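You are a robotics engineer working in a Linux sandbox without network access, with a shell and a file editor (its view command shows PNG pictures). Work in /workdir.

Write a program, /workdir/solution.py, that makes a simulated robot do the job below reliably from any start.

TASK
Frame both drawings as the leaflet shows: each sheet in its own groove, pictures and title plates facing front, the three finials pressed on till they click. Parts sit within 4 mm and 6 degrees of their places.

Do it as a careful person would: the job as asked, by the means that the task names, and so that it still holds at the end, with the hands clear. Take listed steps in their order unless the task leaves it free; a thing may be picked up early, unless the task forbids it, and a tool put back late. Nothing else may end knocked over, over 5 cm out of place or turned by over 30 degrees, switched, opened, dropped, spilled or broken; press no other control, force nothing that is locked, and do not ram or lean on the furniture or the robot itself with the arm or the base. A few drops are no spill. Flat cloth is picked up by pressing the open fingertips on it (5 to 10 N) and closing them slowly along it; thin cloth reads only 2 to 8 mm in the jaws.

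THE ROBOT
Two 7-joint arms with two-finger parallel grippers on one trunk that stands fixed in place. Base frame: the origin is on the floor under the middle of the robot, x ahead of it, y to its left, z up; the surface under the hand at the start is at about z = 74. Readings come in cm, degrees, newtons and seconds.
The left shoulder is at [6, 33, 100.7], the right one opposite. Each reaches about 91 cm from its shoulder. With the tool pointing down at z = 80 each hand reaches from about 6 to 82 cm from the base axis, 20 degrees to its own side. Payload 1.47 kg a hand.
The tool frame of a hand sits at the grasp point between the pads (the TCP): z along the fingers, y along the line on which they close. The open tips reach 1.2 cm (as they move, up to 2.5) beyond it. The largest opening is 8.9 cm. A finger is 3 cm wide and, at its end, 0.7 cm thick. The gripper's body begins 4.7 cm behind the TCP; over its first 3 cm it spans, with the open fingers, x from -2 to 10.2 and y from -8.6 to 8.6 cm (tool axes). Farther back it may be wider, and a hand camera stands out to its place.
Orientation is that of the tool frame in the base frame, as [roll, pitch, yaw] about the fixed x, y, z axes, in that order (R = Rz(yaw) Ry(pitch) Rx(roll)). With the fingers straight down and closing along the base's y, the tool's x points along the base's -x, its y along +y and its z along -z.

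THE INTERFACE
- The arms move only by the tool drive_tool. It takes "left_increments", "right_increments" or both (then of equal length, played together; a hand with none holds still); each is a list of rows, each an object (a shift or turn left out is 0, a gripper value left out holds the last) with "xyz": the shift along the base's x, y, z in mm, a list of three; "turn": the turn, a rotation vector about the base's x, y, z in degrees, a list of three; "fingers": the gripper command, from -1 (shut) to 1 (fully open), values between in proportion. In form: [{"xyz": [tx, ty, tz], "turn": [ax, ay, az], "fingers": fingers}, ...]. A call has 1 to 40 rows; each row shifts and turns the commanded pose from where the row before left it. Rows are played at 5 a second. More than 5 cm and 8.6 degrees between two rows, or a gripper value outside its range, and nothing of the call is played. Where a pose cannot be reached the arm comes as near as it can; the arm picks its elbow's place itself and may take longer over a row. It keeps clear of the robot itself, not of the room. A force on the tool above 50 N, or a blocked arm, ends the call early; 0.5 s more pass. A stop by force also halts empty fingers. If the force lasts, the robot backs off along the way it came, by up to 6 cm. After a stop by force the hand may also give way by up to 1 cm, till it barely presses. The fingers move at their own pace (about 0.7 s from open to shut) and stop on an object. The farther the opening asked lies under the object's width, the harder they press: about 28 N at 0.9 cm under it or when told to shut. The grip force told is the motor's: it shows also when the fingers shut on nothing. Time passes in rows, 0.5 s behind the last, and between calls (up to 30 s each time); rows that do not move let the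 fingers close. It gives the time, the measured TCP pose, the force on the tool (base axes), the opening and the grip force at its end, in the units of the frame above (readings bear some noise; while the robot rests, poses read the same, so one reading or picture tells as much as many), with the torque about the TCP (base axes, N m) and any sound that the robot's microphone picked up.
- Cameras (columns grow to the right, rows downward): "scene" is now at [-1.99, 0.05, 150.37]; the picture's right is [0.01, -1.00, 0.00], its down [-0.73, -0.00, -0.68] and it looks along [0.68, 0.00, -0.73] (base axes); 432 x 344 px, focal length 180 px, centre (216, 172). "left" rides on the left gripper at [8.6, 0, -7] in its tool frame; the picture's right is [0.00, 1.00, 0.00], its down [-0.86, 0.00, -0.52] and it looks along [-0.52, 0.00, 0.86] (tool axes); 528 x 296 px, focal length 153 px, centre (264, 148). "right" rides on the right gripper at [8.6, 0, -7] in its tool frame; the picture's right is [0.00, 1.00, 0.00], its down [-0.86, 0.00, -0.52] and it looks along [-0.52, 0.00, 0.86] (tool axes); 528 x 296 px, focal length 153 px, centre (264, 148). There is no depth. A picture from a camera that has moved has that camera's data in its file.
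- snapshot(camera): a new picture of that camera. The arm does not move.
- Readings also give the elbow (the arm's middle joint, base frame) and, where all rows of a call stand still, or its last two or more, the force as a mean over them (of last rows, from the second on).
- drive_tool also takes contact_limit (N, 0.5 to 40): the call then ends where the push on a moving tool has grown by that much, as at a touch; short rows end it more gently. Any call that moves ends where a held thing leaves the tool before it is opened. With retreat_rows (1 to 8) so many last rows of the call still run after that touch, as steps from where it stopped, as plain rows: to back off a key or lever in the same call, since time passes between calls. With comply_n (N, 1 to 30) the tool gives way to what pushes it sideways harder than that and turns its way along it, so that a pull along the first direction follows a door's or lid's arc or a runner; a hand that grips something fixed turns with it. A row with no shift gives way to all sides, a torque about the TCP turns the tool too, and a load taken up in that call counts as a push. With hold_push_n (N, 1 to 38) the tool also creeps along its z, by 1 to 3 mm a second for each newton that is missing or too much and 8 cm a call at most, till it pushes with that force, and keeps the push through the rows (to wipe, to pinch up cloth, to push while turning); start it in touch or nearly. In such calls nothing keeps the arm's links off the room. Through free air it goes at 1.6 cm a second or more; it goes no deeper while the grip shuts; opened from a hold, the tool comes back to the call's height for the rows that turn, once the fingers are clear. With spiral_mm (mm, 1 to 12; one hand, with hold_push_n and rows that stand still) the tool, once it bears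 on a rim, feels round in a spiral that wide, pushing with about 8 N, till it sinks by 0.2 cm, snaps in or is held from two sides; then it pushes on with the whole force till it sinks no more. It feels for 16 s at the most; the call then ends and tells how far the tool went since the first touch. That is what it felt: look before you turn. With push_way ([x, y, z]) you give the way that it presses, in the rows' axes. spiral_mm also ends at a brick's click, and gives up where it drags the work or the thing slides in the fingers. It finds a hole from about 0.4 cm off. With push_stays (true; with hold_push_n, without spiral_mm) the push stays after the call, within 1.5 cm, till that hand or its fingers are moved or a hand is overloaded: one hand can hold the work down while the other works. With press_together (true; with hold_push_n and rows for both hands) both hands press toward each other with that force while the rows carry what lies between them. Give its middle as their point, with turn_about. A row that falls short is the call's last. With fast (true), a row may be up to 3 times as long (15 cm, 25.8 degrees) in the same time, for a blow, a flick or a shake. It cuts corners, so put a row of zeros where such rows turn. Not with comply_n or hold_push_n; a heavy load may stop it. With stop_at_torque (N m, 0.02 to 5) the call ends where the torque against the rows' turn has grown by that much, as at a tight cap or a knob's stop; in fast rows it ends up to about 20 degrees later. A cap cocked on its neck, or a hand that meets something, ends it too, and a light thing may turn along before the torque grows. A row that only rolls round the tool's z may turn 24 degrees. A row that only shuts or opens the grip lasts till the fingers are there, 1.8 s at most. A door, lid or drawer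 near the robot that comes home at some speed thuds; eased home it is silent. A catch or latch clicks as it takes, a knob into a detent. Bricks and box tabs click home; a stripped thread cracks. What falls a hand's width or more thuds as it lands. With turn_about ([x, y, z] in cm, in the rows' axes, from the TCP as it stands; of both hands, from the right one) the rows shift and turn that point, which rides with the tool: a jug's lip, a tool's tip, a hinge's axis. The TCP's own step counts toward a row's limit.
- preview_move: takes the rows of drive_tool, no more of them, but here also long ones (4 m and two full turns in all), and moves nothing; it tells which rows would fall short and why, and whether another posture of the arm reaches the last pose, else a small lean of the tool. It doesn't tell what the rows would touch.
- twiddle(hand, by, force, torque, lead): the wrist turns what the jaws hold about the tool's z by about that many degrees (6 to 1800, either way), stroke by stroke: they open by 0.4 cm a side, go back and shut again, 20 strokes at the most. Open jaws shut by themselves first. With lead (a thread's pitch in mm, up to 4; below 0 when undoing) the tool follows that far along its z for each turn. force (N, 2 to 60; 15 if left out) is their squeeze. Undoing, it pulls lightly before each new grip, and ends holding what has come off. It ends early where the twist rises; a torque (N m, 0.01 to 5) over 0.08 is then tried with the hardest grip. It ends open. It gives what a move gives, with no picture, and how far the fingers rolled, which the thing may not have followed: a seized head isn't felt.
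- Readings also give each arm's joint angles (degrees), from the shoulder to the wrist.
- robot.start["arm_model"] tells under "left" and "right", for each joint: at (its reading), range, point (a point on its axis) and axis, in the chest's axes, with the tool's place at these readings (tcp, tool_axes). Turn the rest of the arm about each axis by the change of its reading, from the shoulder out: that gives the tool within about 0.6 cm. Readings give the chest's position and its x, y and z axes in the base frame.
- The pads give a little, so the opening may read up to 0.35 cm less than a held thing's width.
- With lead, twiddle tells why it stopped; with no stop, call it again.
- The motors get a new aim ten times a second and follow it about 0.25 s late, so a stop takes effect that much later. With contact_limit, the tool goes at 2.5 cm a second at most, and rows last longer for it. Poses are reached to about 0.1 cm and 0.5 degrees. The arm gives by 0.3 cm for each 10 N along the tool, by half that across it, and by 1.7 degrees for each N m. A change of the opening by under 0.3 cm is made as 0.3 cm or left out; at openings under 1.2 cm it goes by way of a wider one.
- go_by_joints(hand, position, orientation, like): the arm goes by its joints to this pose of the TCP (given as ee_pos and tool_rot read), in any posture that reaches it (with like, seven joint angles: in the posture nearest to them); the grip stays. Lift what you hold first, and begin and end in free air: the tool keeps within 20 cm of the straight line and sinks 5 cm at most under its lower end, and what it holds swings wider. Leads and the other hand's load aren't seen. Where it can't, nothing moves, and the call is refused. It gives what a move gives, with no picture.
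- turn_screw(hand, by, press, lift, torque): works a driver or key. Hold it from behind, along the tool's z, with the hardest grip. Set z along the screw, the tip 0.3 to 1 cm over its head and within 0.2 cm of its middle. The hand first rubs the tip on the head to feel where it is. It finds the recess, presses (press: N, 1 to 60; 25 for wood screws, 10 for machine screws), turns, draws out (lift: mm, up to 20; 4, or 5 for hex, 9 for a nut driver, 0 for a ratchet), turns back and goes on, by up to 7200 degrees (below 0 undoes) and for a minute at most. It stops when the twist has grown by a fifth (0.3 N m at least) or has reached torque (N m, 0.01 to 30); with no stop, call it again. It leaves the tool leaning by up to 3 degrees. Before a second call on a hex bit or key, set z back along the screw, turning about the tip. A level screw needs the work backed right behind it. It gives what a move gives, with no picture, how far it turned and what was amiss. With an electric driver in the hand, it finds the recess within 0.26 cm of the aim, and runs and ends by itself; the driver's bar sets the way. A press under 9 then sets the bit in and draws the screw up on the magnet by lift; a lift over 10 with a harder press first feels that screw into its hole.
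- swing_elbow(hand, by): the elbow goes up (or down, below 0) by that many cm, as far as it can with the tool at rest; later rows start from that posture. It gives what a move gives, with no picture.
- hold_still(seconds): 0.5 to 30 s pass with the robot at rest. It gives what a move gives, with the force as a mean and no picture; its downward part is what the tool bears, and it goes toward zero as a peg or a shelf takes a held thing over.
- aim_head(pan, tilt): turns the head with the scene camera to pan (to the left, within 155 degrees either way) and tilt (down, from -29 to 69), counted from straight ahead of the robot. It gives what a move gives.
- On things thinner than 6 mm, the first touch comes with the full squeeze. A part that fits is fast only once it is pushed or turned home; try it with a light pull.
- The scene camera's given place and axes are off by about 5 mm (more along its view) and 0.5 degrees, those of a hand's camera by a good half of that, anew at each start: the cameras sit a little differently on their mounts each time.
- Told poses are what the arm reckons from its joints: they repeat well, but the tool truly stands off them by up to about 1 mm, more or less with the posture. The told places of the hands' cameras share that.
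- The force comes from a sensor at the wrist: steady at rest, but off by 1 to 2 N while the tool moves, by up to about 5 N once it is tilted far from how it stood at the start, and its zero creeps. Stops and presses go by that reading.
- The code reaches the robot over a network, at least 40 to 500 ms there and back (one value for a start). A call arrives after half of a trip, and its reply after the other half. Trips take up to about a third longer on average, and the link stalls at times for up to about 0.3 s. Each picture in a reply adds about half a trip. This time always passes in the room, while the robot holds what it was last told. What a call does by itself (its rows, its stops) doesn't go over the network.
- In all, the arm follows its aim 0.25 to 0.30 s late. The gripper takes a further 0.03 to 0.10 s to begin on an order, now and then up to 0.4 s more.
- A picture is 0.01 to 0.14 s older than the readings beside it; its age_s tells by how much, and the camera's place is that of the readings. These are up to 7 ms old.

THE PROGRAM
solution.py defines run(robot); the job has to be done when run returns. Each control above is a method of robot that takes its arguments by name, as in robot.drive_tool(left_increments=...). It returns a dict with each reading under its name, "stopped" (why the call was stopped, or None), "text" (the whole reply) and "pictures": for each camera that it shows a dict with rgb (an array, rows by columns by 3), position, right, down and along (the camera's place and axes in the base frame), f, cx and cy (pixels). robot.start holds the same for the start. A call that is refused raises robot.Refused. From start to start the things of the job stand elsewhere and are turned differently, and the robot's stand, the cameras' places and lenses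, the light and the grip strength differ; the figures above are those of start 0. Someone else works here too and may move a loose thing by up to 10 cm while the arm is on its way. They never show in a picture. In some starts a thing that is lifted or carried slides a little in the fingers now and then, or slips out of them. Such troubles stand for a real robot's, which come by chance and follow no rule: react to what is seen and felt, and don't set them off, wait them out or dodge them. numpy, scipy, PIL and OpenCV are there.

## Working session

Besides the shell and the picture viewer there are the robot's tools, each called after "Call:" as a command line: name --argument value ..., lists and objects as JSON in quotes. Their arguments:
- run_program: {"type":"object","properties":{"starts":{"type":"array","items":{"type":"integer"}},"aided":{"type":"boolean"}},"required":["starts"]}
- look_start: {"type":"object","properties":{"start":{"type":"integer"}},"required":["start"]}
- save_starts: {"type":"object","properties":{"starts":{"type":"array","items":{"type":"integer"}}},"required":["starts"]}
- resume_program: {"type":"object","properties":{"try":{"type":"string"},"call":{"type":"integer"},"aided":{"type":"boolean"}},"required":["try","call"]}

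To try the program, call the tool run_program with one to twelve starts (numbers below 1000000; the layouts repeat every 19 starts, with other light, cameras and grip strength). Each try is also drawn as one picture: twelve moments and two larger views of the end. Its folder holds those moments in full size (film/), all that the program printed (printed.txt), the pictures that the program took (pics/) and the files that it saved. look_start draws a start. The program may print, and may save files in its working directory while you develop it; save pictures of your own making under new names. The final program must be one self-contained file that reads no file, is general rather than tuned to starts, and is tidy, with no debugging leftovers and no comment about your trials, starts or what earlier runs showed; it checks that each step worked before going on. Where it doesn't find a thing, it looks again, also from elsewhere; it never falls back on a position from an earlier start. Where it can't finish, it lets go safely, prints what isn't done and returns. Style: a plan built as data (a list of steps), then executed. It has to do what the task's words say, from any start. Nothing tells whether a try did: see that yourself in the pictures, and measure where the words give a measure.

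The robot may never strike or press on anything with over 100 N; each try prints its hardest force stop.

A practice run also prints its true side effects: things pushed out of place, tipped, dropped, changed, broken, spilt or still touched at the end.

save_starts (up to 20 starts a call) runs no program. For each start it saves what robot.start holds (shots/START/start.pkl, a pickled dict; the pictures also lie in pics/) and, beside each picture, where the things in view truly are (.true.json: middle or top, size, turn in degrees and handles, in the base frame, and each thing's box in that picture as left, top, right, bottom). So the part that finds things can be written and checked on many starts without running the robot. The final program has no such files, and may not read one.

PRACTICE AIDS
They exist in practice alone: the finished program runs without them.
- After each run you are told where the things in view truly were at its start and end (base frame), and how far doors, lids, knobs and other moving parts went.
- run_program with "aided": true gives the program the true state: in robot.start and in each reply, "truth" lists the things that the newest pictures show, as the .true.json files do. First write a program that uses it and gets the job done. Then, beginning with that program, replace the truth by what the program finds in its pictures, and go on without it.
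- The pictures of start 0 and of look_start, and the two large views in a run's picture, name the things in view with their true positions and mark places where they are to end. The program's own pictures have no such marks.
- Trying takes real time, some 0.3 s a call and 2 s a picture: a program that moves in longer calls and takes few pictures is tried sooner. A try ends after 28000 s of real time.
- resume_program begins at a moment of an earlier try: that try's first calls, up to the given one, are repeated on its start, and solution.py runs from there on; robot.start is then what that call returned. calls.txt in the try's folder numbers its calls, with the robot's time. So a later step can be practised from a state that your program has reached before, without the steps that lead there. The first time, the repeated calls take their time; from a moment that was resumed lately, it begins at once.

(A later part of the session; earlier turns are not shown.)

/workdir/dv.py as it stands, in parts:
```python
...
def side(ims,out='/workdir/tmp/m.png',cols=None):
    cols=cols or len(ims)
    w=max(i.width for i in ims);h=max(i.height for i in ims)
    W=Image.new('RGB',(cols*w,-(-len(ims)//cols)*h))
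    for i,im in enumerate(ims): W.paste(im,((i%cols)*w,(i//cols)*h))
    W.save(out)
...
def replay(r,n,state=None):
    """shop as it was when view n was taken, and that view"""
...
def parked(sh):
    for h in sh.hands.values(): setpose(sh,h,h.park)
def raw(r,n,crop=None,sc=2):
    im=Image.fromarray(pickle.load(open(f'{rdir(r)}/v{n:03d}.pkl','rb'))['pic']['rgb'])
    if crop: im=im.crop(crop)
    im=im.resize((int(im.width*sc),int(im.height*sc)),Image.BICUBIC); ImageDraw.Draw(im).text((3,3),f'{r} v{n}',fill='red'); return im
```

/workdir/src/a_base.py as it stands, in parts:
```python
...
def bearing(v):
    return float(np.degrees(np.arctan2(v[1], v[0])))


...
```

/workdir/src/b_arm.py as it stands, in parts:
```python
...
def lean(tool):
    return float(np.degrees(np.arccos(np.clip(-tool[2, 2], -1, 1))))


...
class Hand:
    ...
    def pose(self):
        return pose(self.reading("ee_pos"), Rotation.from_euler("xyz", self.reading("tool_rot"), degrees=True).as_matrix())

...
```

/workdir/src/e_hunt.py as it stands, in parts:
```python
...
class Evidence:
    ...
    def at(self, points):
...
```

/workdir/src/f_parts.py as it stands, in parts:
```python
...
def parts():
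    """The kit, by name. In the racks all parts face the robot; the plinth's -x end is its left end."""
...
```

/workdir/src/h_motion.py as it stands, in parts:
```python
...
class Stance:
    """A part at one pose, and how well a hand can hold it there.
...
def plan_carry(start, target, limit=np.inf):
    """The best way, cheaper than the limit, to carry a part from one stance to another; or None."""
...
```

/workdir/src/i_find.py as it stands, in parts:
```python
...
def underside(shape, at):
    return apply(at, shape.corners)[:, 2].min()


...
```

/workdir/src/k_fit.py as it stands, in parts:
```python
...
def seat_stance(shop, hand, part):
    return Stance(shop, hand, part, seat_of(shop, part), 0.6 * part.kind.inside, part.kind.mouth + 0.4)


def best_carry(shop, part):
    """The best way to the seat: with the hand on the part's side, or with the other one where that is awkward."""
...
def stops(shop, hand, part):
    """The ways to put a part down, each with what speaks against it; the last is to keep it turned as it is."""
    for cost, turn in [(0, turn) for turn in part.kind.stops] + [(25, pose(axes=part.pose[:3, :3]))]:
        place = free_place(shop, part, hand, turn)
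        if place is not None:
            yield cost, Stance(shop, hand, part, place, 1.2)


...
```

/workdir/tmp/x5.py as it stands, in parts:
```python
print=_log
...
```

Call:
run_program --starts '[7,8,9,10,11,12,13,14,15,16,17,18]' --aided true

```text
start 7: the program ran to its end; ended at 1175 s after 621 calls; force stops 0; side effects: none; picture: runs/079_start7/film.png
truly, at the start (base frame, cm): frame plinth middle [57.2, -3.0, 75.2], turned -26.0 degrees; end post middle [64.0, 24.0, 82.9], turned -90.0 degrees; middle post middle [64.0, 18.2, 82.9], turned -90.0 degrees; end post middle [63.3, -31.7, 82.9], turned 87.0 degrees; glazing pane middle [60.5, 34.0, 81.1], turned -90.0 degrees; window mount middle [55.8, 34.0, 81.2], turned -90.0 degrees; pot study middle [51.5, 34.0, 81.1], turned -90.0 degrees; backing board middle [65.0, 34.0, 81.1], turned -90.0 degrees; gold title plate middle [51.5, 24.0, 76.4], turned -90.0 degrees; glazing pane middle [59.3, -41.5, 81.1], turned -93.0 degrees; window mount middle [54.6, -41.2, 81.2], turned -93.0 degrees; leaf study middle [50.3, -41.0, 81.1], turned -93.0 degrees; backing board middle [63.8, -41.7, 81.1], turned -93.0 degrees; silver title plate middle [50.8, -31.0, 76.4], turned -93.0 degrees; top rail middle [61.6, -25.7, 77.2], turned -3.0 degrees; finial middle [57.0, 24.0, 77.3], turned -90.0 degrees
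truly, at the end (base frame, cm): frame plinth middle [51.4, -3.5, 75.2], turned -88.0 degrees; end post middle [52.4, 8.7, 83.5], turned -88.0 degrees; middle post middle [52.8, -3.5, 83.5], turned -87.0 degrees; end post middle [53.2, -15.6, 83.5], turned 92.0 degrees; glazing pane middle [51.7, 2.5, 83.2], turned -88.0 degrees; window mount middle [52.3, 2.6, 83.2], turned -88.0 degrees; pot study middle [52.9, 2.6, 83.2], turned -89.0 degrees; backing board middle [53.5, 2.7, 83.2], turned -89.0 degrees; gold title plate middle [48.1, 2.5, 76.8], turned -88.0 degrees; glazing pane middle [52.1, -9.6, 83.2], turned -88.0 degrees; window mount middle [52.7, -9.6, 83.2], turned -88.0 degrees; leaf study middle [53.3, -9.5, 83.2], turned -88.0 degrees; backing board middle [53.9, -9.5, 83.2], turned -88.0 degrees; silver title plate middle [47.1, -24.1, 75.1], turned -93.0 degrees; top rail middle [52.8, -3.4, 90.6], turned -88.0 degrees; finial middle [52.4, 8.8, 92.7], turned -133.0 degrees

start 8: the program ran to its end; ended at 2023 s after 1046 calls; force stops 0; side effects: none; picture: runs/079_start8/film.png
truly, at the start (base frame, cm): frame plinth middle [68.9, -17.1, 75.2], turned -3.0 degrees; end post middle [74.0, 19.0, 82.9], turned -90.0 degrees; middle post middle [74.0, 13.2, 82.9], turned -90.0 degrees; end post middle [74.0, -33.0, 82.9], turned 90.0 degrees; glazing pane middle [70.5, 29.0, 81.1], turned -90.0 degrees; window mount middle [65.8, 29.0, 81.2], turned -90.0 degrees; pot study middle [61.5, 29.0, 81.1], turned -90.0 degrees; backing board middle [75.0, 29.0, 81.1], turned -90.0 degrees; gold title plate middle [61.5, 19.0, 76.4], turned -90.0 degrees; glazing pane middle [70.5, -43.0, 81.1], turned -90.0 degrees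; window mount middle [65.8, -43.0, 81.2], turned -90.0 degrees; leaf study middle [61.5, -43.0, 81.1], turned -90.0 degrees; backing board middle [75.0, -43.0, 81.1], turned -90.0 degrees; silver title plate middle [61.5, -33.0, 76.4], turned -90.0 degrees; top rail middle [72.0, -27.1, 77.2], turned 0.0 degrees; finial middle [67.0, 19.0, 77.3], turned -90.0 degrees
truly, at the end (base frame, cm): frame plinth middle [54.2, -6.9, 75.2], turned -89.0 degrees; end post middle [55.4, 5.3, 83.5], turned -89.0 degrees; middle post middle [55.6, -6.9, 83.5], turned -89.0 degrees; end post middle [55.7, -19.1, 83.5], turned 91.0 degrees; glazing pane middle [54.5, -0.7, 83.2], turned -89.0 degrees; window mount middle [55.1, -0.7, 83.2], turned 91.0 degrees; pot study middle [55.8, -0.7, 83.2], turned -89.0 degrees; gold title plate middle [51.0, -0.9, 76.8], turned -89.0 degrees; glazing pane middle [54.7, -13.0, 83.2], turned -89.0 degrees; window mount middle [55.3, -13.0, 83.2], turned -89.0 degrees; leaf study middle [55.9, -13.0, 83.2], turned -89.0 degrees; silver title plate middle [51.2, -13.1, 76.8], turned -89.0 degrees; top rail middle [55.6, -6.9, 90.6], turned -89.0 degrees; finial middle [55.4, 5.3, 92.7], turned -98.0 degrees; finial middle [55.6, -6.9, 92.7], turned -89.0 degrees; finial middle [55.7, -19.1, 92.7], turned -89.0 degrees

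start 9: the program ran to its end; ended at 1994 s after 1133 calls; force stops 1, the hardest at 50 N; side effects: none; picture: runs/079_start9/film.png
truly, at the start (base frame, cm): frame plinth middle [61.3, 0.5, 75.2], turned -178.0 degrees; end post middle [68.4, 24.0, 82.9], turned -92.0 degrees; middle post middle [68.2, 18.2, 82.9], turned -92.0 degrees; end post middle [61.6, -45.2, 82.5], turned -78.0 degrees; glazing pane middle [65.4, 34.1, 81.1], turned -92.0 degrees; window mount middle [60.7, 34.3, 81.2], turned -92.0 degrees; pot study middle [56.4, 34.5, 81.1], turned -92.0 degrees; backing board middle [69.9, 33.9, 81.1], turned -92.0 degrees; gold title plate middle [56.0, 24.5, 76.4], turned -92.0 degrees; glazing pane middle [65.5, -38.0, 81.1], turned -90.0 degrees; window mount middle [61.0, -37.9, 81.2], turned -90.0 degrees; leaf study middle [56.5, -38.0, 81.1], turned -90.0 degrees; backing board middle [70.0, -38.0, 81.1], turned -90.0 degrees; silver title plate middle [56.5, -28.0, 76.4], turned -90.0 degrees; top rail middle [67.0, -22.1, 77.2], turned 0.0 degrees; finial middle [61.6, 22.3, 76.7], turned -37.0 degrees
truly, at the end (base frame, cm): frame plinth middle [54.2, -2.0, 75.2], turned -93.0 degrees; end post middle [56.2, 10.1, 83.5], turned -92.0 degrees; middle post middle [55.6, -2.0, 83.5], turned -93.0 degrees; end post middle [55.1, -14.3, 83.5], turned 87.0 degrees; glazing pane middle [55.0, 4.1, 83.2], turned -93.0 degrees; window mount middle [55.6, 4.0, 83.2], turned -93.0 degrees; pot study middle [56.2, 4.0, 83.2], turned -93.0 degrees; gold title plate middle [51.4, 4.2, 76.8], turned -93.0 degrees; glazing pane middle [54.4, -8.1, 83.2], turned -93.0 degrees; window mount middle [55.0, -8.1, 83.2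], turned -93.0 degrees; leaf study middle [55.6, -8.2, 83.2], turned -93.0 degrees; silver title plate middle [50.9, -7.9, 76.8], turned -93.0 degrees; top rail middle [55.7, -2.0, 90.6], turned 87.0 degrees; finial middle [56.2, 10.1, 92.7], turned -71.0 degrees; finial middle [55.6, -2.0, 92.7], turned -94.0 degrees

start 10: the program ran to its end; ended at 1101 s after 618 calls; force stops 0; side effects: none; picture: runs/079_start10/film.png
truly, at the start (base frame, cm): frame plinth middle [66.5, 3.8, 75.2], turned 101.0 degrees; end post middle [68.6, 30.5, 82.9], turned -91.0 degrees; middle post middle [68.6, 24.7, 82.9], turned -91.0 degrees; end post middle [69.0, -23.0, 82.9], turned 90.0 degrees; glazing pane middle [65.3, 40.6, 81.1], turned -91.0 degrees; window mount middle [60.6, 40.7, 81.2], turned -91.0 degrees; pot study middle [56.3, 40.7, 81.1], turned -91.0 degrees; backing board middle [69.8, 40.5, 81.1], turned -91.0 degrees; gold title plate middle [56.1, 30.7, 76.4], turned -91.0 degrees; glazing pane middle [65.5, -33.0, 81.1], turned -90.0 degrees; window mount middle [60.8, -33.0, 81.2], turned -90.0 degrees; leaf study middle [56.5, -33.0, 81.1], turned -90.0 degrees; backing board middle [70.0, -33.0, 81.1], turned -90.0 degrees; silver title plate middle [56.5, -23.0, 76.4], turned -90.0 degrees; top rail middle [67.0, -17.1, 77.2], turned 0.0 degrees; finial middle [63.0, 30.2, 76.7], turned -9.0 degrees
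truly, at the end (base frame, cm): frame plinth middle [54.1, 3.6, 75.2], turned -92.0 degrees; end post middle [55.9, 15.8, 83.5], turned -92.0 degrees; middle post middle [55.6, 3.6, 83.5], turned -92.0 degrees; end post middle [55.2, -8.6, 83.5], turned 88.0 degrees; glazing pane middle [54.8, 9.8, 83.2], turned -91.0 degrees; window mount middle [55.4, 9.8, 83.2], turned -92.0 degrees; pot study middle [56.0, 9.8, 83.2], turned -92.0 degrees; gold title plate middle [51.2, 9.9, 76.8], turned -92.0 degrees; glazing pane middle [54.5, -2.4, 83.2], turned -92.0 degrees; window mount middle [55.1, -2.6, 83.2], turned -92.0 degrees; leaf study middle [55.7, -2.6, 83.2], turned -92.0 degrees; silver title plate middle [50.9, -2.4, 76.8], turned -92.0 degrees; top rail middle [55.6, 3.6, 90.6], turned -92.0 degrees; finial middle [55.6, 3.6, 92.7], turned -92.0 degrees; finial middle [55.2, -8.6, 92.7], turned -51.0 degrees

start 11: the program ran to its end; ended at 1986 s after 980 calls; force stops 0; side effects: none; picture: runs/079_start11/film.png
truly, at the start (base frame, cm): frame plinth middle [65.9, 0.1, 75.2], turned -152.0 degrees; end post middle [68.0, 28.2, 82.9], turned -94.0 degrees; middle post middle [67.6, 22.4, 82.9], turned -94.0 degrees; end post middle [69.0, -23.0, 82.9], turned 90.0 degrees; glazing pane middle [65.1, 38.4, 81.1], turned -94.0 degrees; window mount middle [60.8, 38.7, 81.2], turned -94.0 degrees; pot study middle [56.2, 39.0, 81.1], turned -94.0 degrees; backing board middle [69.6, 38.1, 81.1], turned -94.0 degrees; gold title plate middle [55.5, 29.0, 76.4], turned -94.0 degrees; glazing pane middle [65.5, -33.0, 81.1], turned -90.0 degrees; window mount middle [60.8, -33.0, 81.2], turned -90.0 degrees; leaf study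 middle [56.5, -33.0, 81.1], turned -90.0 degrees; backing board middle [70.0, -33.0, 81.1], turned -90.0 degrees; silver title plate middle [56.5, -23.0, 76.4], turned -90.0 degrees; top rail middle [67.0, -17.1, 77.2], turned 0.0 degrees; finial middle [61.4, 30.9, 76.7], turned 28.0 degrees
truly, at the end (base frame, cm): frame plinth middle [54.3, 3.1, 75.2], turned -93.0 degrees; end post middle [56.2, 15.2, 83.5], turned -93.0 degrees; middle post middle [55.7, 3.0, 83.5], turned 87.0 degrees; end post middle [55.1, -9.2, 83.5], turned 88.0 degrees; glazing pane middle [55.0, 9.3, 83.2], turned -93.0 degrees; window mount middle [55.6, 9.2, 83.2], turned -93.0 degrees; pot study middle [56.3, 9.2, 83.2], turned -93.0 degrees; gold title plate middle [51.4, 9.3, 76.8], turned -93.0 degrees; glazing pane middle [54.5, -3.1, 83.2], turned -93.0 degrees; window mount middle [55.1, -3.1, 83.2], turned -93.0 degrees; leaf study middle [55.7, -3.1, 83.2], turned -93.0 degrees; silver title plate middle [50.9, -2.8, 76.8], turned -92.0 degrees; top rail middle [55.7, 3.0, 90.6], turned -92.0 degrees; finial middle [55.7, 3.0, 92.7], turned -108.0 degrees

start 12: the program ran to its end; ended at 2163 s after 1022 calls; force stops 0; side effects: none; picture: runs/079_start12/film.png
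truly, at the start (base frame, cm): frame plinth middle [59.9, 6.3, 75.2], turned 3.0 degrees; end post middle [64.0, 24.0, 82.9], turned -90.0 degrees; middle post middle [64.0, 18.2, 82.9], turned -90.0 degrees; end post middle [64.1, -30.1, 82.9], turned 91.0 degrees; glazing pane middle [60.5, 34.0, 81.1], turned -90.0 degrees; window mount middle [55.8, 34.0, 81.2], turned -90.0 degrees; pot study middle [51.5, 34.0, 81.1], turned -90.0 degrees; backing board middle [65.0, 34.0, 81.1], turned -90.0 degrees; gold title plate middle [51.5, 24.0, 76.4], turned -90.0 degrees; glazing pane middle [60.8, -40.2, 81.1], turned -89.0 degrees; window mount middle [56.1, -40.3, 81.2], turned -89.0 degrees; leaf study middle [51.8, -40.3, 81.1], turned -89.0 degrees; backing board middle [65.3, -40.1, 81.1], turned -89.0 degrees; silver title plate middle [51.6, -30.3, 76.4], turned -89.0 degrees; top rail middle [62.0, -24.2, 77.2], turned 1.0 degrees; finial middle [57.0, 24.0, 77.3], turned -90.0 degrees
truly, at the end (base frame, cm): frame plinth middle [52.2, -3.2, 75.2], turned -89.0 degrees; end post middle [53.4, 9.0, 83.5], turned -89.0 degrees; middle post middle [53.6, -3.2, 83.5], turned -88.0 degrees; end post middle [53.7, -15.4, 83.5], turned 91.0 degrees; glazing pane middle [41.7, -30.5, 74.1], turned 90.0 degrees; window mount middle [53.2, 2.9, 83.2], turned -89.0 degrees; pot study middle [53.8, 2.9, 83.2], turned -89.0 degrees; gold title plate middle [48.9, 2.9, 76.8], turned -89.0 degrees; glazing pane middle [52.7, -9.4, 83.2], turned -89.0 degrees; window mount middle [53.3, -9.3, 83.2], turned -90.0 degrees; leaf study middle [53.9, -9.3, 83.2], turned -90.0 degrees; silver title plate middle [49.1, -9.3, 76.8], turned -89.0 degrees; top rail middle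 [53.5, -3.2, 90.6], turned -89.0 degrees; finial middle [53.4, 9.0, 92.7], turned -119.0 degrees; finial middle [53.6, -3.2, 92.7], turned -89.0 degrees; finial middle [53.7, -15.4, 92.7], turned -90.0 degrees

start 13: the program ran to its end; ended at 1736 s after 854 calls; force stops 0; side effects: none; picture: runs/079_start13/film.png
truly, at the start (base frame, cm): frame plinth middle [57.0, 4.3, 75.2], turned -8.0 degrees; end post middle [64.0, 24.0, 82.9], turned -90.0 degrees; middle post middle [64.0, 18.2, 82.9], turned -90.0 degrees; end post middle [64.0, -28.0, 82.9], turned 90.0 degrees; glazing pane middle [60.5, 34.0, 81.1], turned -90.0 degrees; window mount middle [55.8, 34.0, 81.2], turned -90.0 degrees; pot study middle [51.5, 34.0, 81.1], turned -90.0 degrees; backing board middle [65.0, 34.0, 81.1], turned -90.0 degrees; gold title plate middle [51.5, 24.0, 76.4], turned -90.0 degrees; glazing pane middle [60.5, -38.0, 81.1], turned -90.0 degrees; window mount middle [55.8, -38.0, 81.2], turned -90.0 degrees; leaf study middle [51.5, -38.0, 81.1], turned -90.0 degrees; backing board middle [65.0, -38.0, 81.1], turned -90.0 degrees; silver title plate middle [51.5, -28.0, 76.4], turned -90.0 degrees; top rail middle [62.0, -22.1, 77.2], turned 0.0 degrees; finial middle [56.7, 22.6, 76.7], turned 49.0 degrees
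truly, at the end (base frame, cm): frame plinth middle [52.0, -1.8, 75.2], turned -86.0 degrees; end post middle [52.5, 10.5, 83.5], turned -86.0 degrees; middle post middle [53.4, -1.7, 83.5], turned -86.0 degrees; end post middle [54.3, -13.9, 83.5], turned 94.0 degrees; glazing pane middle [52.0, 4.3, 83.2], turned -86.0 degrees; window mount middle [52.6, 4.4, 83.2], turned -86.0 degrees; pot study middle [53.3, 4.4, 83.2], turned -86.0 degrees; gold title plate middle [48.4, 4.0, 76.8], turned -86.0 degrees; glazing pane middle [52.9, -7.8, 83.2], turned -86.0 degrees; window mount middle [58.4, -37.7, 75.9], turned 90.0 degrees; leaf study middle [54.1, -7.7, 83.2], turned -86.0 degrees; silver title plate middle [49.3, -8.1, 76.8], turned -85.0 degrees; top rail middle [53.4, -1.7, 90.6], turned -86.0 degrees; finial middle [52.5, 10.5, 92.7], turned 98.0 degrees; finial middle [53.4, -1.7, 92.7], turned -176.0 degrees

start 14: the program ran to its end; ended at 4002 s after 1929 calls; force stops 0; side effects: none; picture: runs/079_start14/film.png
truly, at the start (base frame, cm): frame plinth middle [59.7, -3.0, 75.2], turned 8.0 degrees; end post middle [63.3, 24.7, 82.9], turned -93.0 degrees; middle post middle [63.0, 18.9, 82.9], turned -93.0 degrees; end post middle [62.7, -28.5, 82.9], turned 94.0 degrees; glazing pane middle [60.4, 34.9, 81.1], turned -93.0 degrees; window mount middle [55.7, 35.2, 81.2], turned -93.0 degrees; pot study middle [51.4, 35.4, 81.1], turned -93.0 degrees; backing board middle [64.9, 34.6, 81.1], turned -93.0 degrees; gold title plate middle [50.8, 25.5, 76.4], turned -93.0 degrees; glazing pane middle [60.0, -38.8, 81.1], turned -86.0 degrees; window mount middle [55.3, -39.1, 81.2], turned -86.0 degrees; leaf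 study middle [51.0, -39.4, 81.1], turned -86.0 degrees; backing board middle [64.4, -38.4, 81.1], turned -86.0 degrees; silver title plate middle [50.3, -29.4, 76.4], turned -86.0 degrees; top rail middle [60.3, -22.8, 77.2], turned 4.0 degrees; finial middle [58.0, 23.9, 76.7], turned -136.0 degrees
truly, at the end (base frame, cm): frame plinth middle [51.3, -1.6, 75.2], turned -89.0 degrees; end post middle [52.4, 10.6, 83.5], turned -89.0 degrees; middle post middle [52.7, -1.6, 83.5], turned -89.0 degrees; end post middle [53.0, -13.8, 83.5], turned 92.0 degrees; glazing pane middle [51.6, 4.6, 83.2], turned -89.0 degrees; window mount middle [52.2, 4.5, 83.2], turned -89.0 degrees; pot study middle [52.8, 4.5, 83.2], turned -89.0 degrees; backing board middle [53.5, 4.5, 83.2], turned -89.0 degrees; gold title plate middle [48.0, 4.3, 76.8], turned -89.0 degrees; glazing pane middle [51.9, -7.7, 83.2], turned -88.0 degrees; window mount middle [52.6, -7.6, 83.2], turned -88.0 degrees; leaf study middle [53.2, -7.6, 83.2], turned -88.0 degrees; backing board middle [53.8, -7.6, 83.2], turned -88.0 degrees; silver title plate middle [48.4, -7.8, 76.8], turned -88.0 degrees; top rail middle [59.3, -18.5, 74.6], turned 4.0 degrees; finial middle [52.4, 10.6, 92.7], turned 59.0 degrees

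start 15: the program ran to its end; ended at 4015 s after 1907 calls; force stops 0; side effects: none; picture: runs/079_start15/film.png
truly, at the start (base frame, cm): frame plinth middle [57.7, -5.6, 75.2], turned -17.0 degrees; end post middle [63.9, 27.1, 82.9], turned -88.0 degrees; middle post middle [64.2, 21.3, 82.9], turned -88.0 degrees; end post middle [63.2, -29.5, 82.9], turned 93.0 degrees; glazing pane middle [60.1, 37.0, 81.1], turned -88.0 degrees; window mount middle [55.4, 36.8, 81.2], turned -88.0 degrees; pot study middle [51.1, 36.6, 81.1], turned -88.0 degrees; backing board middle [64.6, 37.1, 81.1], turned -88.0 degrees; gold title plate middle [51.5, 26.6, 76.4], turned -88.0 degrees; glazing pane middle [60.2, -39.7, 81.1], turned -87.0 degrees; window mount middle [55.5, -39.9, 81.2], turned -87.0 degrees; leaf study middle [51.2, -40.1, 81.1], turned -87.0 degrees; backing board middle [64.7, -39.4, 81.1], turned -87.0 degrees; silver title plate middle [50.7, -30.1, 76.4], turned -87.0 degrees; top rail middle [60.9, -23.7, 77.2], turned 3.0 degrees; finial middle [58.5, 28.5, 76.7], turned 38.0 degrees
truly, at the end (base frame, cm): frame plinth middle [51.2, -1.4, 75.2], turned -89.0 degrees; end post middle [52.4, 10.9, 83.5], turned -89.0 degrees; middle post middle [52.6, -1.3, 83.5], turned -89.0 degrees; end post middle [52.8, -13.5, 83.5], turned 91.0 degrees; glazing pane middle [51.6, 4.8, 83.2], turned -89.0 degrees; window mount middle [52.2, 4.8, 83.2], turned 91.0 degrees; pot study middle [52.8, 4.8, 83.2], turned -89.0 degrees; gold title plate middle [38.1, 31.8, 74.1], turned 54.0 degrees; glazing pane middle [51.8, -7.4, 83.2], turned -89.0 degrees; window mount middle [52.4, -7.4, 83.2], turned -89.0 degrees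; leaf study middle [53.0, -7.4, 83.2], turned -89.0 degrees; silver title plate middle [48.2, -7.5, 76.8], turned -89.0 degrees; top rail middle [52.7, -1.3, 90.6], turned -89.0 degrees; finial middle [52.4, 10.9, 92.7], turned -82.0 degrees; finial middle [52.6, -1.3, 92.7], turned 52.0 degrees; finial middle [52.8, -13.5, 92.7], turned -49.0 degrees

start 16: the program ran to its end; ended at 1939 s after 940 calls; force stops 0; side effects: none; picture: runs/079_start16/film.png
truly, at the start (base frame, cm): frame plinth middle [58.6, -7.4, 75.2], turned -145.0 degrees; end post middle [64.1, 20.7, 82.9], turned -89.0 degrees; middle post middle [64.2, 14.9, 82.9], turned -89.0 degrees; end post middle [64.0, -33.0, 82.9], turned 90.0 degrees; glazing pane middle [60.5, 30.6, 81.1], turned -89.0 degrees; window mount middle [55.8, 30.5, 81.2], turned -89.0 degrees; pot study middle [51.5, 30.5, 81.1], turned -89.0 degrees; backing board middle [65.0, 30.7, 81.1], turned -89.0 degrees; gold title plate middle [51.6, 20.5, 76.4], turned -89.0 degrees; glazing pane middle [60.5, -43.0, 81.1], turned -90.0 degrees; window mount middle [55.8, -43.0, 81.2], turned -90.0 degrees; leaf study middle [51.5, -43.0, 81.1], turned -90.0 degrees; backing board middle [65.0, -43.0, 81.1], turned -90.0 degrees; silver title plate middle [51.5, -33.0, 76.4], turned -90.0 degrees; top rail middle [62.0, -27.1, 77.2], turned 0.0 degrees; finial middle [58.7, 22.8, 76.7], turned 40.0 degrees
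truly, at the end (base frame, cm): frame plinth middle [52.0, -6.3, 75.2], turned -92.0 degrees; end post middle [53.8, 5.8, 83.5], turned -92.0 degrees; middle post middle [53.5, -6.4, 83.5], turned -92.0 degrees; end post middle [53.1, -18.6, 83.5], turned 87.0 degrees; glazing pane middle [52.7, -0.3, 83.2], turned -91.0 degrees; window mount middle [53.3, -0.2, 83.2], turned -92.0 degrees; pot study middle [53.9, -0.3, 83.2], turned -91.0 degrees; gold title plate middle [49.1, -0.1, 76.8], turned -92.0 degrees; glazing pane middle [52.4, -12.4, 83.2], turned -92.0 degrees; window mount middle [53.0, -12.4, 83.2], turned -92.0 degrees; leaf study middle [53.6, -12.5, 83.2], turned -92.0 degrees; silver title plate middle [48.7, -12.3, 76.8], turned -92.0 degrees; top rail middle [53.4, -6.4, 90.6], turned -92.0 degrees; finial middle [53.8, 5.8, 92.7], turned -70.0 degrees; finial middle [53.5, -6.4, 92.7], turned 124.0 degrees; blue drape middle [61.4, 51.4, 75.8], its own corners [[58.1, 52.7, 74.1], [51.6, 45.3, 75.9], [67.4, 50.2, 74.1], [63.4, 59.7, 74.1]], 28% lying open

start 17: the program ran to its end; ended at 2577 s after 1233 calls; force stops 0; side effects: none; picture: runs/079_start17/film.png
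truly, at the start (base frame, cm): frame plinth middle [67.4, -5.2, 75.2], turned 44.0 degrees; end post middle [69.0, 19.0, 82.9], turned -90.0 degrees; middle post middle [69.0, 13.2, 82.9], turned -90.0 degrees; end post middle [68.9, -33.1, 82.9], turned 92.0 degrees; glazing pane middle [65.5, 29.0, 81.1], turned -90.0 degrees; window mount middle [60.8, 29.0, 81.2], turned -90.0 degrees; pot study middle [56.5, 29.0, 81.1], turned -90.0 degrees; backing board middle [70.0, 29.0, 81.1], turned -90.0 degrees; gold title plate middle [56.5, 19.0, 76.4], turned -90.0 degrees; glazing pane middle [65.7, -43.1, 81.1], turned -88.0 degrees; window mount middle [61.0, -43.3, 81.2], turned -88.0 degrees; leaf study middle [56.7, -43.4, 81.1], turned -88.0 degrees; backing board middle [70.2, -43.0, 81.1], turned -88.0 degrees; silver title plate middle [56.4, -33.4, 76.4], turned -88.0 degrees; top rail middle [66.7, -27.2, 77.2], turned 2.0 degrees; finial middle [62.0, 19.0, 77.3], turned -90.0 degrees
truly, at the end (base frame, cm): frame plinth middle [55.5, -6.9, 75.2], turned -84.0 degrees; end post middle [55.5, 5.3, 83.5], turned -85.0 degrees; middle post middle [56.9, -6.8, 83.5], turned -83.0 degrees; end post middle [58.3, -18.9, 83.5], turned 96.0 degrees; glazing pane middle [55.2, -0.9, 83.2], turned -83.0 degrees; window mount middle [55.8, -0.8, 83.2], turned -83.0 degrees; pot study middle [56.5, -0.8, 83.2], turned -84.0 degrees; gold title plate middle [51.7, -1.2, 76.8], turned -84.0 degrees; glazing pane middle [56.7, -13.0, 83.2], turned -83.0 degrees; window mount middle [57.2, -12.9, 83.2], turned -83.0 degrees; leaf study middle [57.8, -12.8, 83.2], turned -83.0 degrees; silver title plate middle [53.1, -13.4, 76.8], turned -83.0 degrees; top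 rail middle [56.9, -6.7, 90.6], turned 96.0 degrees; finial middle [56.9, -6.8, 92.7], turned -83.0 degrees; finial middle [55.5, 5.3, 92.7], turned -77.0 degrees; finial middle [58.3, -18.9, 92.7], turned 84.0 degrees

start 18: the program ran to its end; ended at 464 s after 212 calls; force stops 0; side effects: none; picture: runs/079_start18/film.png
truly, at the start (base frame, cm): frame plinth middle [60.9, 2.2, 75.2], turned -62.0 degrees; end post middle [64.0, 29.0, 82.9], turned -90.0 degrees; middle post middle [55.5, 47.8, 82.6], turned 56.0 degrees; end post middle [63.9, -25.0, 82.9], turned 89.0 degrees; glazing pane middle [60.5, 39.0, 81.1], turned -90.0 degrees; window mount middle [55.8, 39.0, 81.2], turned -90.0 degrees; pot study middle [51.5, 39.0, 81.1], turned -90.0 degrees; backing board middle [65.0, 39.0, 81.1], turned -90.0 degrees; gold title plate middle [51.5, 29.0, 76.4], turned -90.0 degrees; glazing pane middle [60.2, -35.0, 81.1], turned -91.0 degrees; window mount middle [55.6, -34.9, 81.2], turned -91.0 degrees; leaf study middle [51.2, -34.8, 81.1], turned -91.0 degrees; backing board middle [64.7, -35.0, 81.1], turned -91.0 degrees; silver title plate middle [51.4, -24.8, 76.4], turned -91.0 degrees; top rail middle [62.0, -19.1, 77.2], turned -1.0 degrees; finial middle [58.9, 27.7, 76.7], turned 29.0 degrees
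truly, at the end (base frame, cm): frame plinth middle [51.9, 1.9, 75.2], turned -90.0 degrees; end post middle [53.2, 14.7, 83.6], turned -90.0 degrees; middle post middle [53.1, 7.6, 82.2], turned 92.0 degrees; end post middle [53.4, -10.3, 83.5], turned 90.0 degrees; glazing pane middle [60.5, 39.0, 81.1], turned -90.0 degrees; window mount middle [55.8, 39.0, 81.2], turned -90.0 degrees; pot study middle [51.5, 39.0, 81.1], turned -90.0 degrees; backing board middle [65.0, 39.0, 81.1], turned -90.0 degrees; gold title plate middle [51.5, 29.0, 76.4], turned -90.0 degrees; glazing pane middle [60.2, -35.0, 81.1], turned -91.0 degrees; window mount middle [55.6, -34.9, 81.2], turned -91.0 degrees; leaf study middle [51.2, -34.8, 81.1], turned -91.0 degrees; backing board middle [64.7, -35.0, 81.1], turned -91.0 degrees; top rail middle [62.0, -19.1, 77.2], turned -1.0 degrees; finial middle [58.9, 27.7, 76.7], turned 29.0 degrees; finial middle [57.0, 23.2, 77.3], turned -90.0 degrees
```

```bash
cd /workdir; python3 cases.py 079; grep -n "^FAILED\|Traceback" runs/079*/log.txt | cut -c1-100
```

```text
10 rbacking c168 h0.79 I  [-0.01 -0.01 0.21] t3 C ins DONE
10 rmount c295 h0.84 I  [-0.07 0.08 0.07] t104 C ins DONE
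11 middle post c106 h0.87 I  [-0. -0.13 -0.04] t90 stop I stop I C ins DONE
11 rdrawing c280 h0.94 I  [-0.09 -0.01 0.14] t95 drag I drag * I C I drag I C ins DONE
11 lpane c509 h0.86 I  [ 0.37 -0.06 0.06] t3 C ins DONE
11 top rail c586 h0.84 I  [-0.05 -0.03 0.03] t180 FAILED
12 ldrawing c231 h0.90 I  [-0.04 -0.03 0.01] t111 C I drag I C ins DONE
12 lmount c362 h0.76 I  [-0.07 0.02 0.12] t0 C ins DONE
12 lpane c442 h0.76 I  [ 0.01 -0.06 -0.08] t98 drag I drag I C I C FAILED
12 top rail c708 h0.87 I  [0.03 0.03 0. ] t0 C ins DONE
12 ltitle plate c861 hplate I  [-0.05 -0.03 -0.06] t10 C I C FAILED
13 rmount c270 h0.54 I  [0.17 0.11 0.26] t135 nodrag FAILED
13 top rail c356 h0.82 I  [0.12 0.03 0.13] t16 C ins DONE
13 lfinial c467 h0.59 I  [0.13 0.17 0.06] t86 FAILED
13 ltitle plate c613 hplate I  [0.06 0.08 0.07] t90 stop I stop * I C ins DONE
13 rtitle plate c802 hplate I  [-0.01 0.1 0.08] t0 C ins DONE
14 top rail c329 h0.37 I  [-0.05 0.17 0.03] t43 FAILED
14 rfinial c572 h0.75 I  [ 6.03 -39.98 -0.49] t0 stop I C ins DONE
14 middle finial c687 h0.74 I  [ 4.55 10.54 -15.91] t0 C ins DONE
14 ltitle plate c768 hplate I  [ 0.02 0.15 -0.07] t15 C noins I stop * I C ins DONE
14 rtitle plate c952 hplate I  [-0.05 0.09 0.06] t90 stop I stop * FAILED
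15 lmount c253 h0.88 I  [-0.12 0.05 0.07] t90 C ins DONE
15 rmount c308 h0.50 I  [-0.13 0.07 0.08] t90 drag I drag * I C FAILED
15 rfinial c626 h0.62 I  [-0.12 0. 0.11] t86 stop I C ins DONE
15 lfinial c779 h0.70 I  [-0.1 0.07 0.06] t85 stop I C ins DONE
15 ltitle plate c922 hplate I  [-0.12 0.11 -0.01] t90 stop I stop * FAILED
15 rtitle plate c1333 hplate I  [-0.19 0.05 0.17] t90 C ins DONE
16 ldrawing c197 h0.86 I  [-0.19 -0.05 0.02] t3 C ins DONE
16 rfinial c395 h0.47 I  [ -5.58 -45.02 -1.06] t85 FAILED
16 ltitle plate c605 hplate I  [ 0.03 -0.09 -0.05] t180 stop I stop I drag * I stop FAILED
17 lbacking c133 h0.93 I  [-0.01 -0.04 0.04] t90 drag I C ins DONE
17 top rail c378 h0.84 I  [-0.05 -0.02 0.05] t0 C ins DONE
17 ltitle plate c736 hplate I  [-0.07 -0.06 -0.06] t90 stop I drag * I nodrag FAILED
18 middle post c115 h0.52 I  [ 0.81 -0.07 0.23] t46 C i- I FAILED
7 rdrawing c204 h0.39 C ins DONE
7 lmount c252 h0.79 I  [-0.02 -0.01 -0.01] t25 C ins DONE
7 rfinial c400 h0.72 I  [0.02 0.11 0.19] t85 stop I C ins DONE
7 rtitle plate c577 hplate I  [30.98 -9.67 -2.37] t0 nodrag FAILED
8 lpost c62 h0.89 I  [-0.12 0.09 -0.01] t90 stop I C ins DONE
8 rpost c139 h0.90 I  [-0.03 0.01 0.01] t90 FAILED
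8 lbacking c259 h0.81 I  [-0.1 -0.04 0.03] t88 drag I drag I C ins DONE
8 ldrawing c367 h0.92 I  [-0.06 -0. -0.01] t100 drag I drag I C I C FAILED
8 lmount c538 h0.79 I  [-0.06 0.08 -0.05] t152 stop I drag * I C ins DONE
8 top rail c719 h0.43 I  [-0.06 0.08 0.13] t47 FAILED
8 lfinial c839 h0.41 I  [-0.12 0.02 0.07] t86 C ins DONE
8 ltitle plate c933 hplate I  [-0.08 0.04 -0.09] t70 stop I C ins DONE
9 ldrawing c251 h0.62 I  [-0.14 -0.02 0.06] t35 C ins DONE
9 rdrawing c309 h0.95 I  [-0.11 0.07 0.18] t107 drag I drag * I C I C FAILED
9 rmount c549 h0.82 I  [-0.12 0.03 0.22] t105 drag I C ins DONE
9 top rail c662 h0.85 I  [ 0.86 -0.1 0.13] t180 C noins noins FAILED
9 rtitle plate c1083 hplate I  [-0.2 0.11 0.17] t0 C ins DONE
runs/079_start11/log.txt:913:FAILED fit the top rail
runs/079_start11/log.txt:1322:FAILED fit the right title plate
runs/079_start12/log.txt:810:FAILED fit the left pane
runs/079_start12/log.txt:1034:FAILED fit the left pane
runs/079_start12/log.txt:1362:FAILED fit the left title plate
runs/079_start13/log.txt:402:FAILED fit the right mount
runs/079_start13/log.txt:418:FAILED fit the right mount
runs/079_start13/log.txt:676:FAILED fit the left finial
runs/079_start14/log.txt:498:FAILED fit the top rail
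runs/079_start14/log.txt:790:FAILED fit the top rail
runs/079_start14/log.txt:1789:FAILED fit the right title plate
runs/079_start15/log.txt:880:FAILED fit the right mount
runs/079_start15/log.txt:1835:FAILED fit the left title plate
runs/079_start15/log.txt:2507:FAILED fit the left title plate
runs/079_start16/log.txt:598:FAILED fit the right finial
runs/079_start16/log.txt:1180:FAILED fit the left title plate
runs/079_start17/log.txt:735:FAILED fit the left finial
runs/079_start17/log.txt:1366:FAILED fit the left title plate
runs/079_start18/log.txt:265:FAILED fit the middle post
runs/079_start18/log.txt:283:FAILED fit the middle post
runs/079_start7/log.txt:838:FAILED fit the right title plate
runs/079_start7/log.txt:860:FAILED fit the right title plate
runs/079_start8/log.txt:209:FAILED fit the right post
runs/079_start8/log.txt:643:FAILED fit the left drawing
runs/079_start8/log.txt:1061:FAILED fit the top rail
runs/079_start9/log.txt:735:FAILED fit the right drawing
runs/079_start9/log.txt:1259:FAILED fit the top rail
```

```bash
cd /workdir && cat > cs.sh <<'E'
# cs.sh RUN 'part name' [n] [skip]: short log from the forced/natural drop of a part on
awk "/RELEASED $2/{f=1} f; /DONE fit the $2/{if(f)exit}" /workdir/runs/$1/log.txt | awk "/^STEP/{on=(\$0~/$2/)} /^RELEASED/{on=1} on" | grep -v '^   c.*[0-9]  $\|view\|best_way_round\|resemblance\|find_stand\|anchor\|stripes\|presence\|best_lift\|PREVIEW\|REGAIN\|^   c.*force on' | awk '/^ hunt/{h=$0;next} /^ inspect/{if(h)print h; h=""} /^STEP/{s=$NF;next} {if(s){printf "%s",s; s=""}; print}' | sed "s/ \[[0-9.]*s\]//; s/  */ /g; s/$2 //g; s/fit the //; s/moved in tool//; s/choose_carry/cc/" | cut -c1-${W:-135} | tail -n +${4:-1} | head -${3:-40}
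E
chmod +x cs.sh; ./cs.sh 079_start15 "left title plate" 44; echo; ./cs.sh 079_start7 "right title plate" 14
```

```text
RELEASED 8 15 0.0
left title plate: forced
 hunt 1.01 [47.26 9.29 76.56] up [0. 1. 0.]
c922 inspect True err [-0.12 0.11 -0.01] yaw -179.8 tilt 90
 cc left cost 99.7 hold 30 w 2.8 cam -127 lean 45 -> -127 45 True
c959 inspect True err [-0.17 0.08 0.03] yaw 180.0 tilt 90
 cc left cost 26.8 hold 10 w 5.6 cam -34 lean 30 -> -34 30 True
c986 inspect True err [-0.09 0.08 0.04] yaw -179.9 tilt 90
 cc left cost 26.8 hold 10 w 5.6 cam -34 lean 30 -> -34 30 True
c1013 inspect True err [-0.09 0.07 0.03] yaw -179.9 tilt 90
 cc left cost 26.8 hold 10 w 5.6 cam -34 lean 30 -> -34 30 True
c1040 inspect True err [-0.16 0.09 0.04] yaw -179.3 tilt 90
 cc left cost 26.8 hold 10 w 5.6 cam -34 lean 30 -> -34 30 True
c1067 inspect True err [-0.11 0.12 0.02] yaw 180.0 tilt 90
 cc left cost 26.7 hold 10 w 5.6 cam -35 lean 30 -> -35 30 True
c1094 inspect True err [-0.14 0.13 0.04] yaw -179.7 tilt 90
 cc left cost 26.8 hold 10 w 5.6 cam -35 lean 30 -> -35 30 True
left title plate: the does not come to lie well
c1125 inspect True err [-0.16 0.07 0.02] yaw -179.7 tilt 90
 cc left cost 26.8 hold 10 w 5.6 cam -35 lean 30 -> -35 30 True
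c1152 inspect True err [-0.16 0.13 0.05] yaw -179.8 tilt 90
 cc left cost 26.8 hold 10 w 5.6 cam -35 lean 30 -> -35 30 True
c1179 inspect True err [-0.14 0.12 0.04] yaw -179.7 tilt 90
 cc left cost 26.8 hold 10 w 5.6 cam -35 lean 30 -> -35 30 True
c1206 inspect True err [-0.15 0.11 0.03] yaw -179.6 tilt 90
 cc left cost 26.8 hold 10 w 5.6 cam -35 lean 30 -> -35 30 True
c1233 inspect True err [-0.08 0.12 0.02] yaw -179.7 tilt 90
 cc left cost 26.8 hold 10 w 5.6 cam -35 lean 30 -> -35 30 True
c1260 inspect True err [-0.16 0.06 0.02] yaw -179.8 tilt 90
 cc left cost 26.8 hold 10 w 5.6 cam -35 lean 30 -> -35 30 True
c1287 inspect True err [-0.07 0.11 0.03] yaw -179.8 tilt 90
 cc left cost 26.8 hold 10 w 5.6 cam -35 lean 30 -> -35 30 True
left title plate: the does not come to lie well
FAILED left title plate
RELEASED right title plate 6 12 0.0
right title plate: forced
c1389 inspect True err [-0.08 0.12 0.04] yaw -179.7 tilt 90
 cc left cost 26.8 hold 10 w 5.6 cam -35 lean 30 -> -35 30 True
c1419 inspect True err [-0.12 0.06 0.03] yaw -179.6 tilt 90
 cc left cost 26.8 hold 10 w 5.6 cam -35 lean 30 -> -35 30 True
c1446 inspect True err [-0.14 0.12 0.04] yaw -179.2 tilt 90
 cc left cost 26.7 hold 10 w 5.6 cam -35 lean 30 -> -35 30 True
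c1473 inspect True err [-0.13 0.09 0.04] yaw -179.3 tilt 90
 cc left cost 26.7 hold 10 w 5.6 cam -35 lean 30 -> -35 30 True

RELEASED 7 12 0.0
right title plate: forced
 hunt 0.81 [79.08 -7.17 74.43] up [-0.01 1. -0.09]
c577 inspect True err [30.98 -9.67 -2.37] yaw 177.8 tilt 0
 cc False
 best_slide None
 !drag: the cannot be moved as it lies
right title plate: the cannot be moved as it lies
FAILED right title plate
c607 inspect True err [31.01 -9.56 -2.29] yaw 178.3 tilt 0
 cc False
 best_slide None
 !drag: the cannot be moved as it lies
right title plate: the cannot be moved as it lies
```

```bash
cd /workdir && sed -n 60,80p dv.py | cut -c1-220; cat src/e_hunt.py; awk '/RELEASED right title plate/{f=1} f' runs/079_start7/log.txt | grep "view\|hunt\|inspect" | head -14 | cut -c1-130;  awk '/STEP fit the left title plate c986/{f=1} f' runs/079_start15/log.txt | grep "view\|choose" | head -8 | cut -c1-130
```

```text
    if state is not None: restore(sh,pickle.load(open(f'{d}/state_c{state}.pkl','rb')))
    return sh,v
def setpose(sh,h,g,q=None):
    q=h.rest if q is None else q
    l=sh.link.last; l[h.side+'_ee_pos']=g[:3,3]; l[h.side+'_tool_rot']=Rotation.from_matrix(g[:3,:3]).as_euler('xyz',degrees=True); l[h.side+'_joint angles']=q; h.aim=g
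def parked(sh):
    for h in sh.hands.values(): setpose(sh,h,h.park)
def raw(r,n,crop=None,sc=2):
    im=Image.fromarray(pickle.load(open(f'{rdir(r)}/v{n:03d}.pkl','rb'))['pic']['rgb'])
    if crop: im=im.crop(crop)
    im=im.resize((int(im.width*sc),int(im.height*sc)),Image.BICUBIC); ImageDraw.Draw(im).text((3,3),f'{r} v{n}',fill='red'); return im


# ---------------------------------------------------------------------------- searching by colour

KINDRED = {"walnut": ("walnut", "board"), "board": ("walnut", "board"), "silver": ("glass", "blue", "cream")}


class Evidence:
    """What some views say for (up to 1) and against (down to -1) a thing of one colour being at a point.
    Silver mirrors its surroundings, so it counts only where it gleams, and little speaks against it."""

    def __init__(self, views, colour, others):
        self.views, self.others, self.maps, self.mirrors = views, others, [], colour == "silver"
        for view in views:
            like = view.likeness(colour)
            screened = view.cover([thing for thing in others if thing.shape.colours[0] not in ("beech", "glass")])
            verdict = np.where(screened, like * (colour != "glass"), 2 * like - 1)
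            if self.mirrors:
                verdict = 1.15 * like * view.gleam(others) - 0.15
            verdict[view.cover(others, ("paper", *KINDRED.get(colour, [colour]))) | view.cover(view.screens)] = 0
            verdict[view.beyond & COLOURS[colour].faint] = 0
            self.maps.append(verdict.astype(np.float32))

    def at(self, points):
        total, count = np.zeros(points.shape[:-1]), 0.3
        for view, verdict in zip(self.views, self.maps):
            pixels, depth = view.project(points)
            columns, rows = np.moveaxis(np.clip(pixels, 0, view.size - 1).astype(int), -1, 0)
            said = np.where(view.shows(pixels, depth, 0), verdict[rows, columns], 0)
            total, count = total + said, count + np.abs(said)
        return total / np.maximum(count, 0.6 * min(len(self.views), 4))

    def on(self, points, poses):
        """The mean verdict on the points of a shape at each of many poses."""
        return self.at(points @ poses[:, :3, :3].transpose(0, 2, 1) + poses[:, None, :3, 3]).mean(axis=1)

    def of(self, shape, poses):
        """The verdict on a shape at each of many poses. A flat one also has to end where its colour ends."""
        return self.on(shape.filling, poses) - (0.5 * self.on(shape.halo, poses) if shape.flat else 0)

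    def overlap(self, thing):
        """From 0 to 1, how well a placed shape's outline and the patch of its colour around it agree."""
        hits, faults = 0.0, 0.1
        for view, verdict in zip(self.views, self.maps):
            scale = view.focal / max(view.project(apply(thing.pose, thing.shape.middle))[1], 5.0)
            inner, edge, near = (view.cover([thing], thing.shape.colours[:1], rim) for rim in (0, 1, 2 + int(1.2 * scale)))
            hits += verdict[inner].clip(0).sum() / scale ** 2
            faults += (verdict[near & ~edge].clip(0).sum() - verdict[inner].clip(None, 0).sum()) / scale ** 2
        return np.interp(hits / (hits + faults), (0, 1), (0.4 * self.mirrors, 1))

    def known_edges(self):
        return {view: view.probe(self.others, [], 1) for view in self.views}

    def borrowed(self, fit):
        """How much of a fit's support comes from edges that belong to the other things."""
        total = 0.0
        for view, _, pixels, normals, weight in fit.matches:
            known = self.known_edges[view]
            if known is not None:
                steps = pixels[:, None] - known.pixels
                same = (np.abs((steps * known.normals).sum(axis=2)) < 1.5) & (np.linalg.norm(steps, axis=2) < 5)
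                total += weight @ (same & (np.abs(normals @ known.normals.T) > 0.97)).any(axis=1)
        return total

    def improve(self, shape, start, spread):
        """A pose near `start` with a better verdict; `spread` is along and about the base's axes."""
        random, best = np.random.default_rng(0), start
        for scale in (1.0, 0.8, 0.6, 0.4, 0.3):
            steps = random.normal(size=(80, 6)) * spread * scale
            steps[0] = 0
            about = pose(apply(best, shape.middle))
            tries = about @ twist(steps) @ inverse(about) @ best
            best = about @ twist(steps[np.argsort(-self.of(shape, tries))[:6]].mean(axis=0)) @ inverse(about) @ best
        return best

    def sweep(self, shape, rests, spots, count, yaws=range(0, 360, 12)):
        """The best few poses of a shape that rests in one of these ways on one of these spots."""
        poses = []
        for rest in rests:
            lowest = apply(rest, shape.corners - shape.middle)[:, 2].min()
            middles = spots - lowest * Z
            verdicts = self.at(middles[:, None] + shape.radius / 6 * np.vstack([np.eye(3)[:2], -np.eye(3)[:2]])).mean(axis=1)
            middles = middles[np.argsort(-verdicts + 1e-3 * np.random.default_rng(0).random(len(spots)))[:600]]
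            for yaw in yaws:
                some = np.repeat([spin(Z, yaw) @ rest @ pose(-shape.middle)], len(middles), axis=0)
                some[:, :3, 3] += middles
                poses.append(some)
        return self.choose(shape, np.concatenate(poses), count)

    def scatter(self, shape, spots, count):
        """The best few of many poses, turned at random, that pass through places of the shape's colour over these spots."""
        random = np.random.default_rng(0)
        places = (spots[:, None] + np.arange(0.3, 20, 1.2)[:, None] * Z).reshape(-1, 3)
        places = places[np.argsort(-self.at(places) + 0.1 * random.random(len(places)))[:400]]
        poses = twist(np.c_[random.choice(places, 8000), Rotation.random(8000, random_state=0).as_rotvec(degrees=True)])
        return self.choose(shape, poses @ twist(np.c_[-random.choice(shape.filling, 8000), np.zeros((8000, 3))]), count)

    def choose(self, shape, poses, count):
        """The best few of these poses that differ from each other."""
        poses = poses[np.argsort(-self.of(shape, poses))[:3000]]
        found = []
        while len(poses) and len(found) < count:
            found.append(poses[0])
            far = np.linalg.norm(poses[:, :3, 3] - poses[0, :3, 3], axis=1) > shape.radius / 2
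            poses = poses[far | (np.einsum("nij,ij->n", poses[:, :3, :3], poses[0, :3, :3]) < 2.4)]
        return found
   c577 view 130 scene
   c578 view 131 scene
   c581 view 132 right
   c584 view 133 right
   c587 view 134 right
 hunt right title plate 0.56 [63.91 -0.29 89.22] up [0.59 0.7  0.41] [6.6s]
   c592 view 135 left
   c595 view 136 left
   c598 view 137 left
   c601 view 138 left
 hunt right title plate 0.60 [76.49  2.47 79.06] up [-0.54  0.76  0.37] [7.5s]
   c604 view 139 left
 hunt right title plate 0.81 [79.08 -7.17 74.43] up [-0.01  1.   -0.09] [8.3s]
 inspect right title plate True err [30.98 -9.67 -2.37] yaw 177.8 tilt 0 [17.4s]
   c989 view 204 left
   c992 view 205 left
   c995 view 206 left
   c998 view 207 left
 choose_carry left cost 26.8 hold 10 w 5.6 cam -34 lean 30 -> -34 30 True [12.1s]
   c1001 view 208 left
   c1016 view 209 left
   c1019 view 210 left
```

```bash
cd /workdir && ./py - <<'E'
from dv import *
sh,v=replay('079_start15',207); parked(sh); p=sh.parts['left title plate']
print(p.middle,p.pose[:3,:3], underside(p.shape,p.pose))
c=best_carry(sh,p); print(c and (c.cost,c.hand.side,c.hold.cost,lean(c.take),lean(c.leave)))
hand=sh.hands['left']; seat=seat_stance(sh,hand,p); start=Stance(sh,hand,p,p.pose)
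for cost,stop in stops(sh,hand,p):
    f=plan_carry(start,stop); s=plan_carry(Stance(sh,hand,p,stop.at),seat)
    print(cost,bearing(stop.at[:3,0]).__round__(),stop.at[2,:3],f and round(f.cost),s and (round(s.cost),s.hold.cost,round(lean(s.take)),round(lean(s.leave))))
for r in ('079_start7',):
    side([raw(r,n,sc=1.2) for n in (131,132,133,134)],cols=2)
E
```

```text
[37.9  32.06 74.32] [[-0.56 -0.   -0.83]
 [-0.83  0.    0.56]
 [-0.    1.   -0.  ]] 74.16751160786693
None
0 0 [ 0. -1.  0.] None None
0 45 [ 0. -1.  0.] None None
0 90 [ 0. -1.  0.] None None
0 135 [ 0. -1.  0.] None None
0 180 [ 0. -1.  0.] None (80, 20, 60, 30)
0 -135 [ 0. -1.  0.] None (70, 20, 52, 38)
0 -90 [ 0. -1.  0.] None (69, 20, 52, 38)
0 -45 [ 0. -1.  0.] None (80, 20, 60, 30)
0 0 [0. 0. 1.] None (44, 0, 16, 16)
0 45 [0. 0. 1.] None (31, 0, 16, 16)
0 90 [0. 0. 1.] None (27, 0, 16, 16)
0 135 [0. 0. 1.] None (29, 0, 16, 16)
0 180 [0. 0. 1.] 117 (40, 0, 16, 16)
0 -135 [0. 0. 1.] None (71, 3, 16, 16)
0 -90 [0. 0. 1.] 110 None
0 -45 [0. 0. 1.] 118 (68, 0, 16, 16)
25 -124 [-0.  1. -0.] 32 None
```

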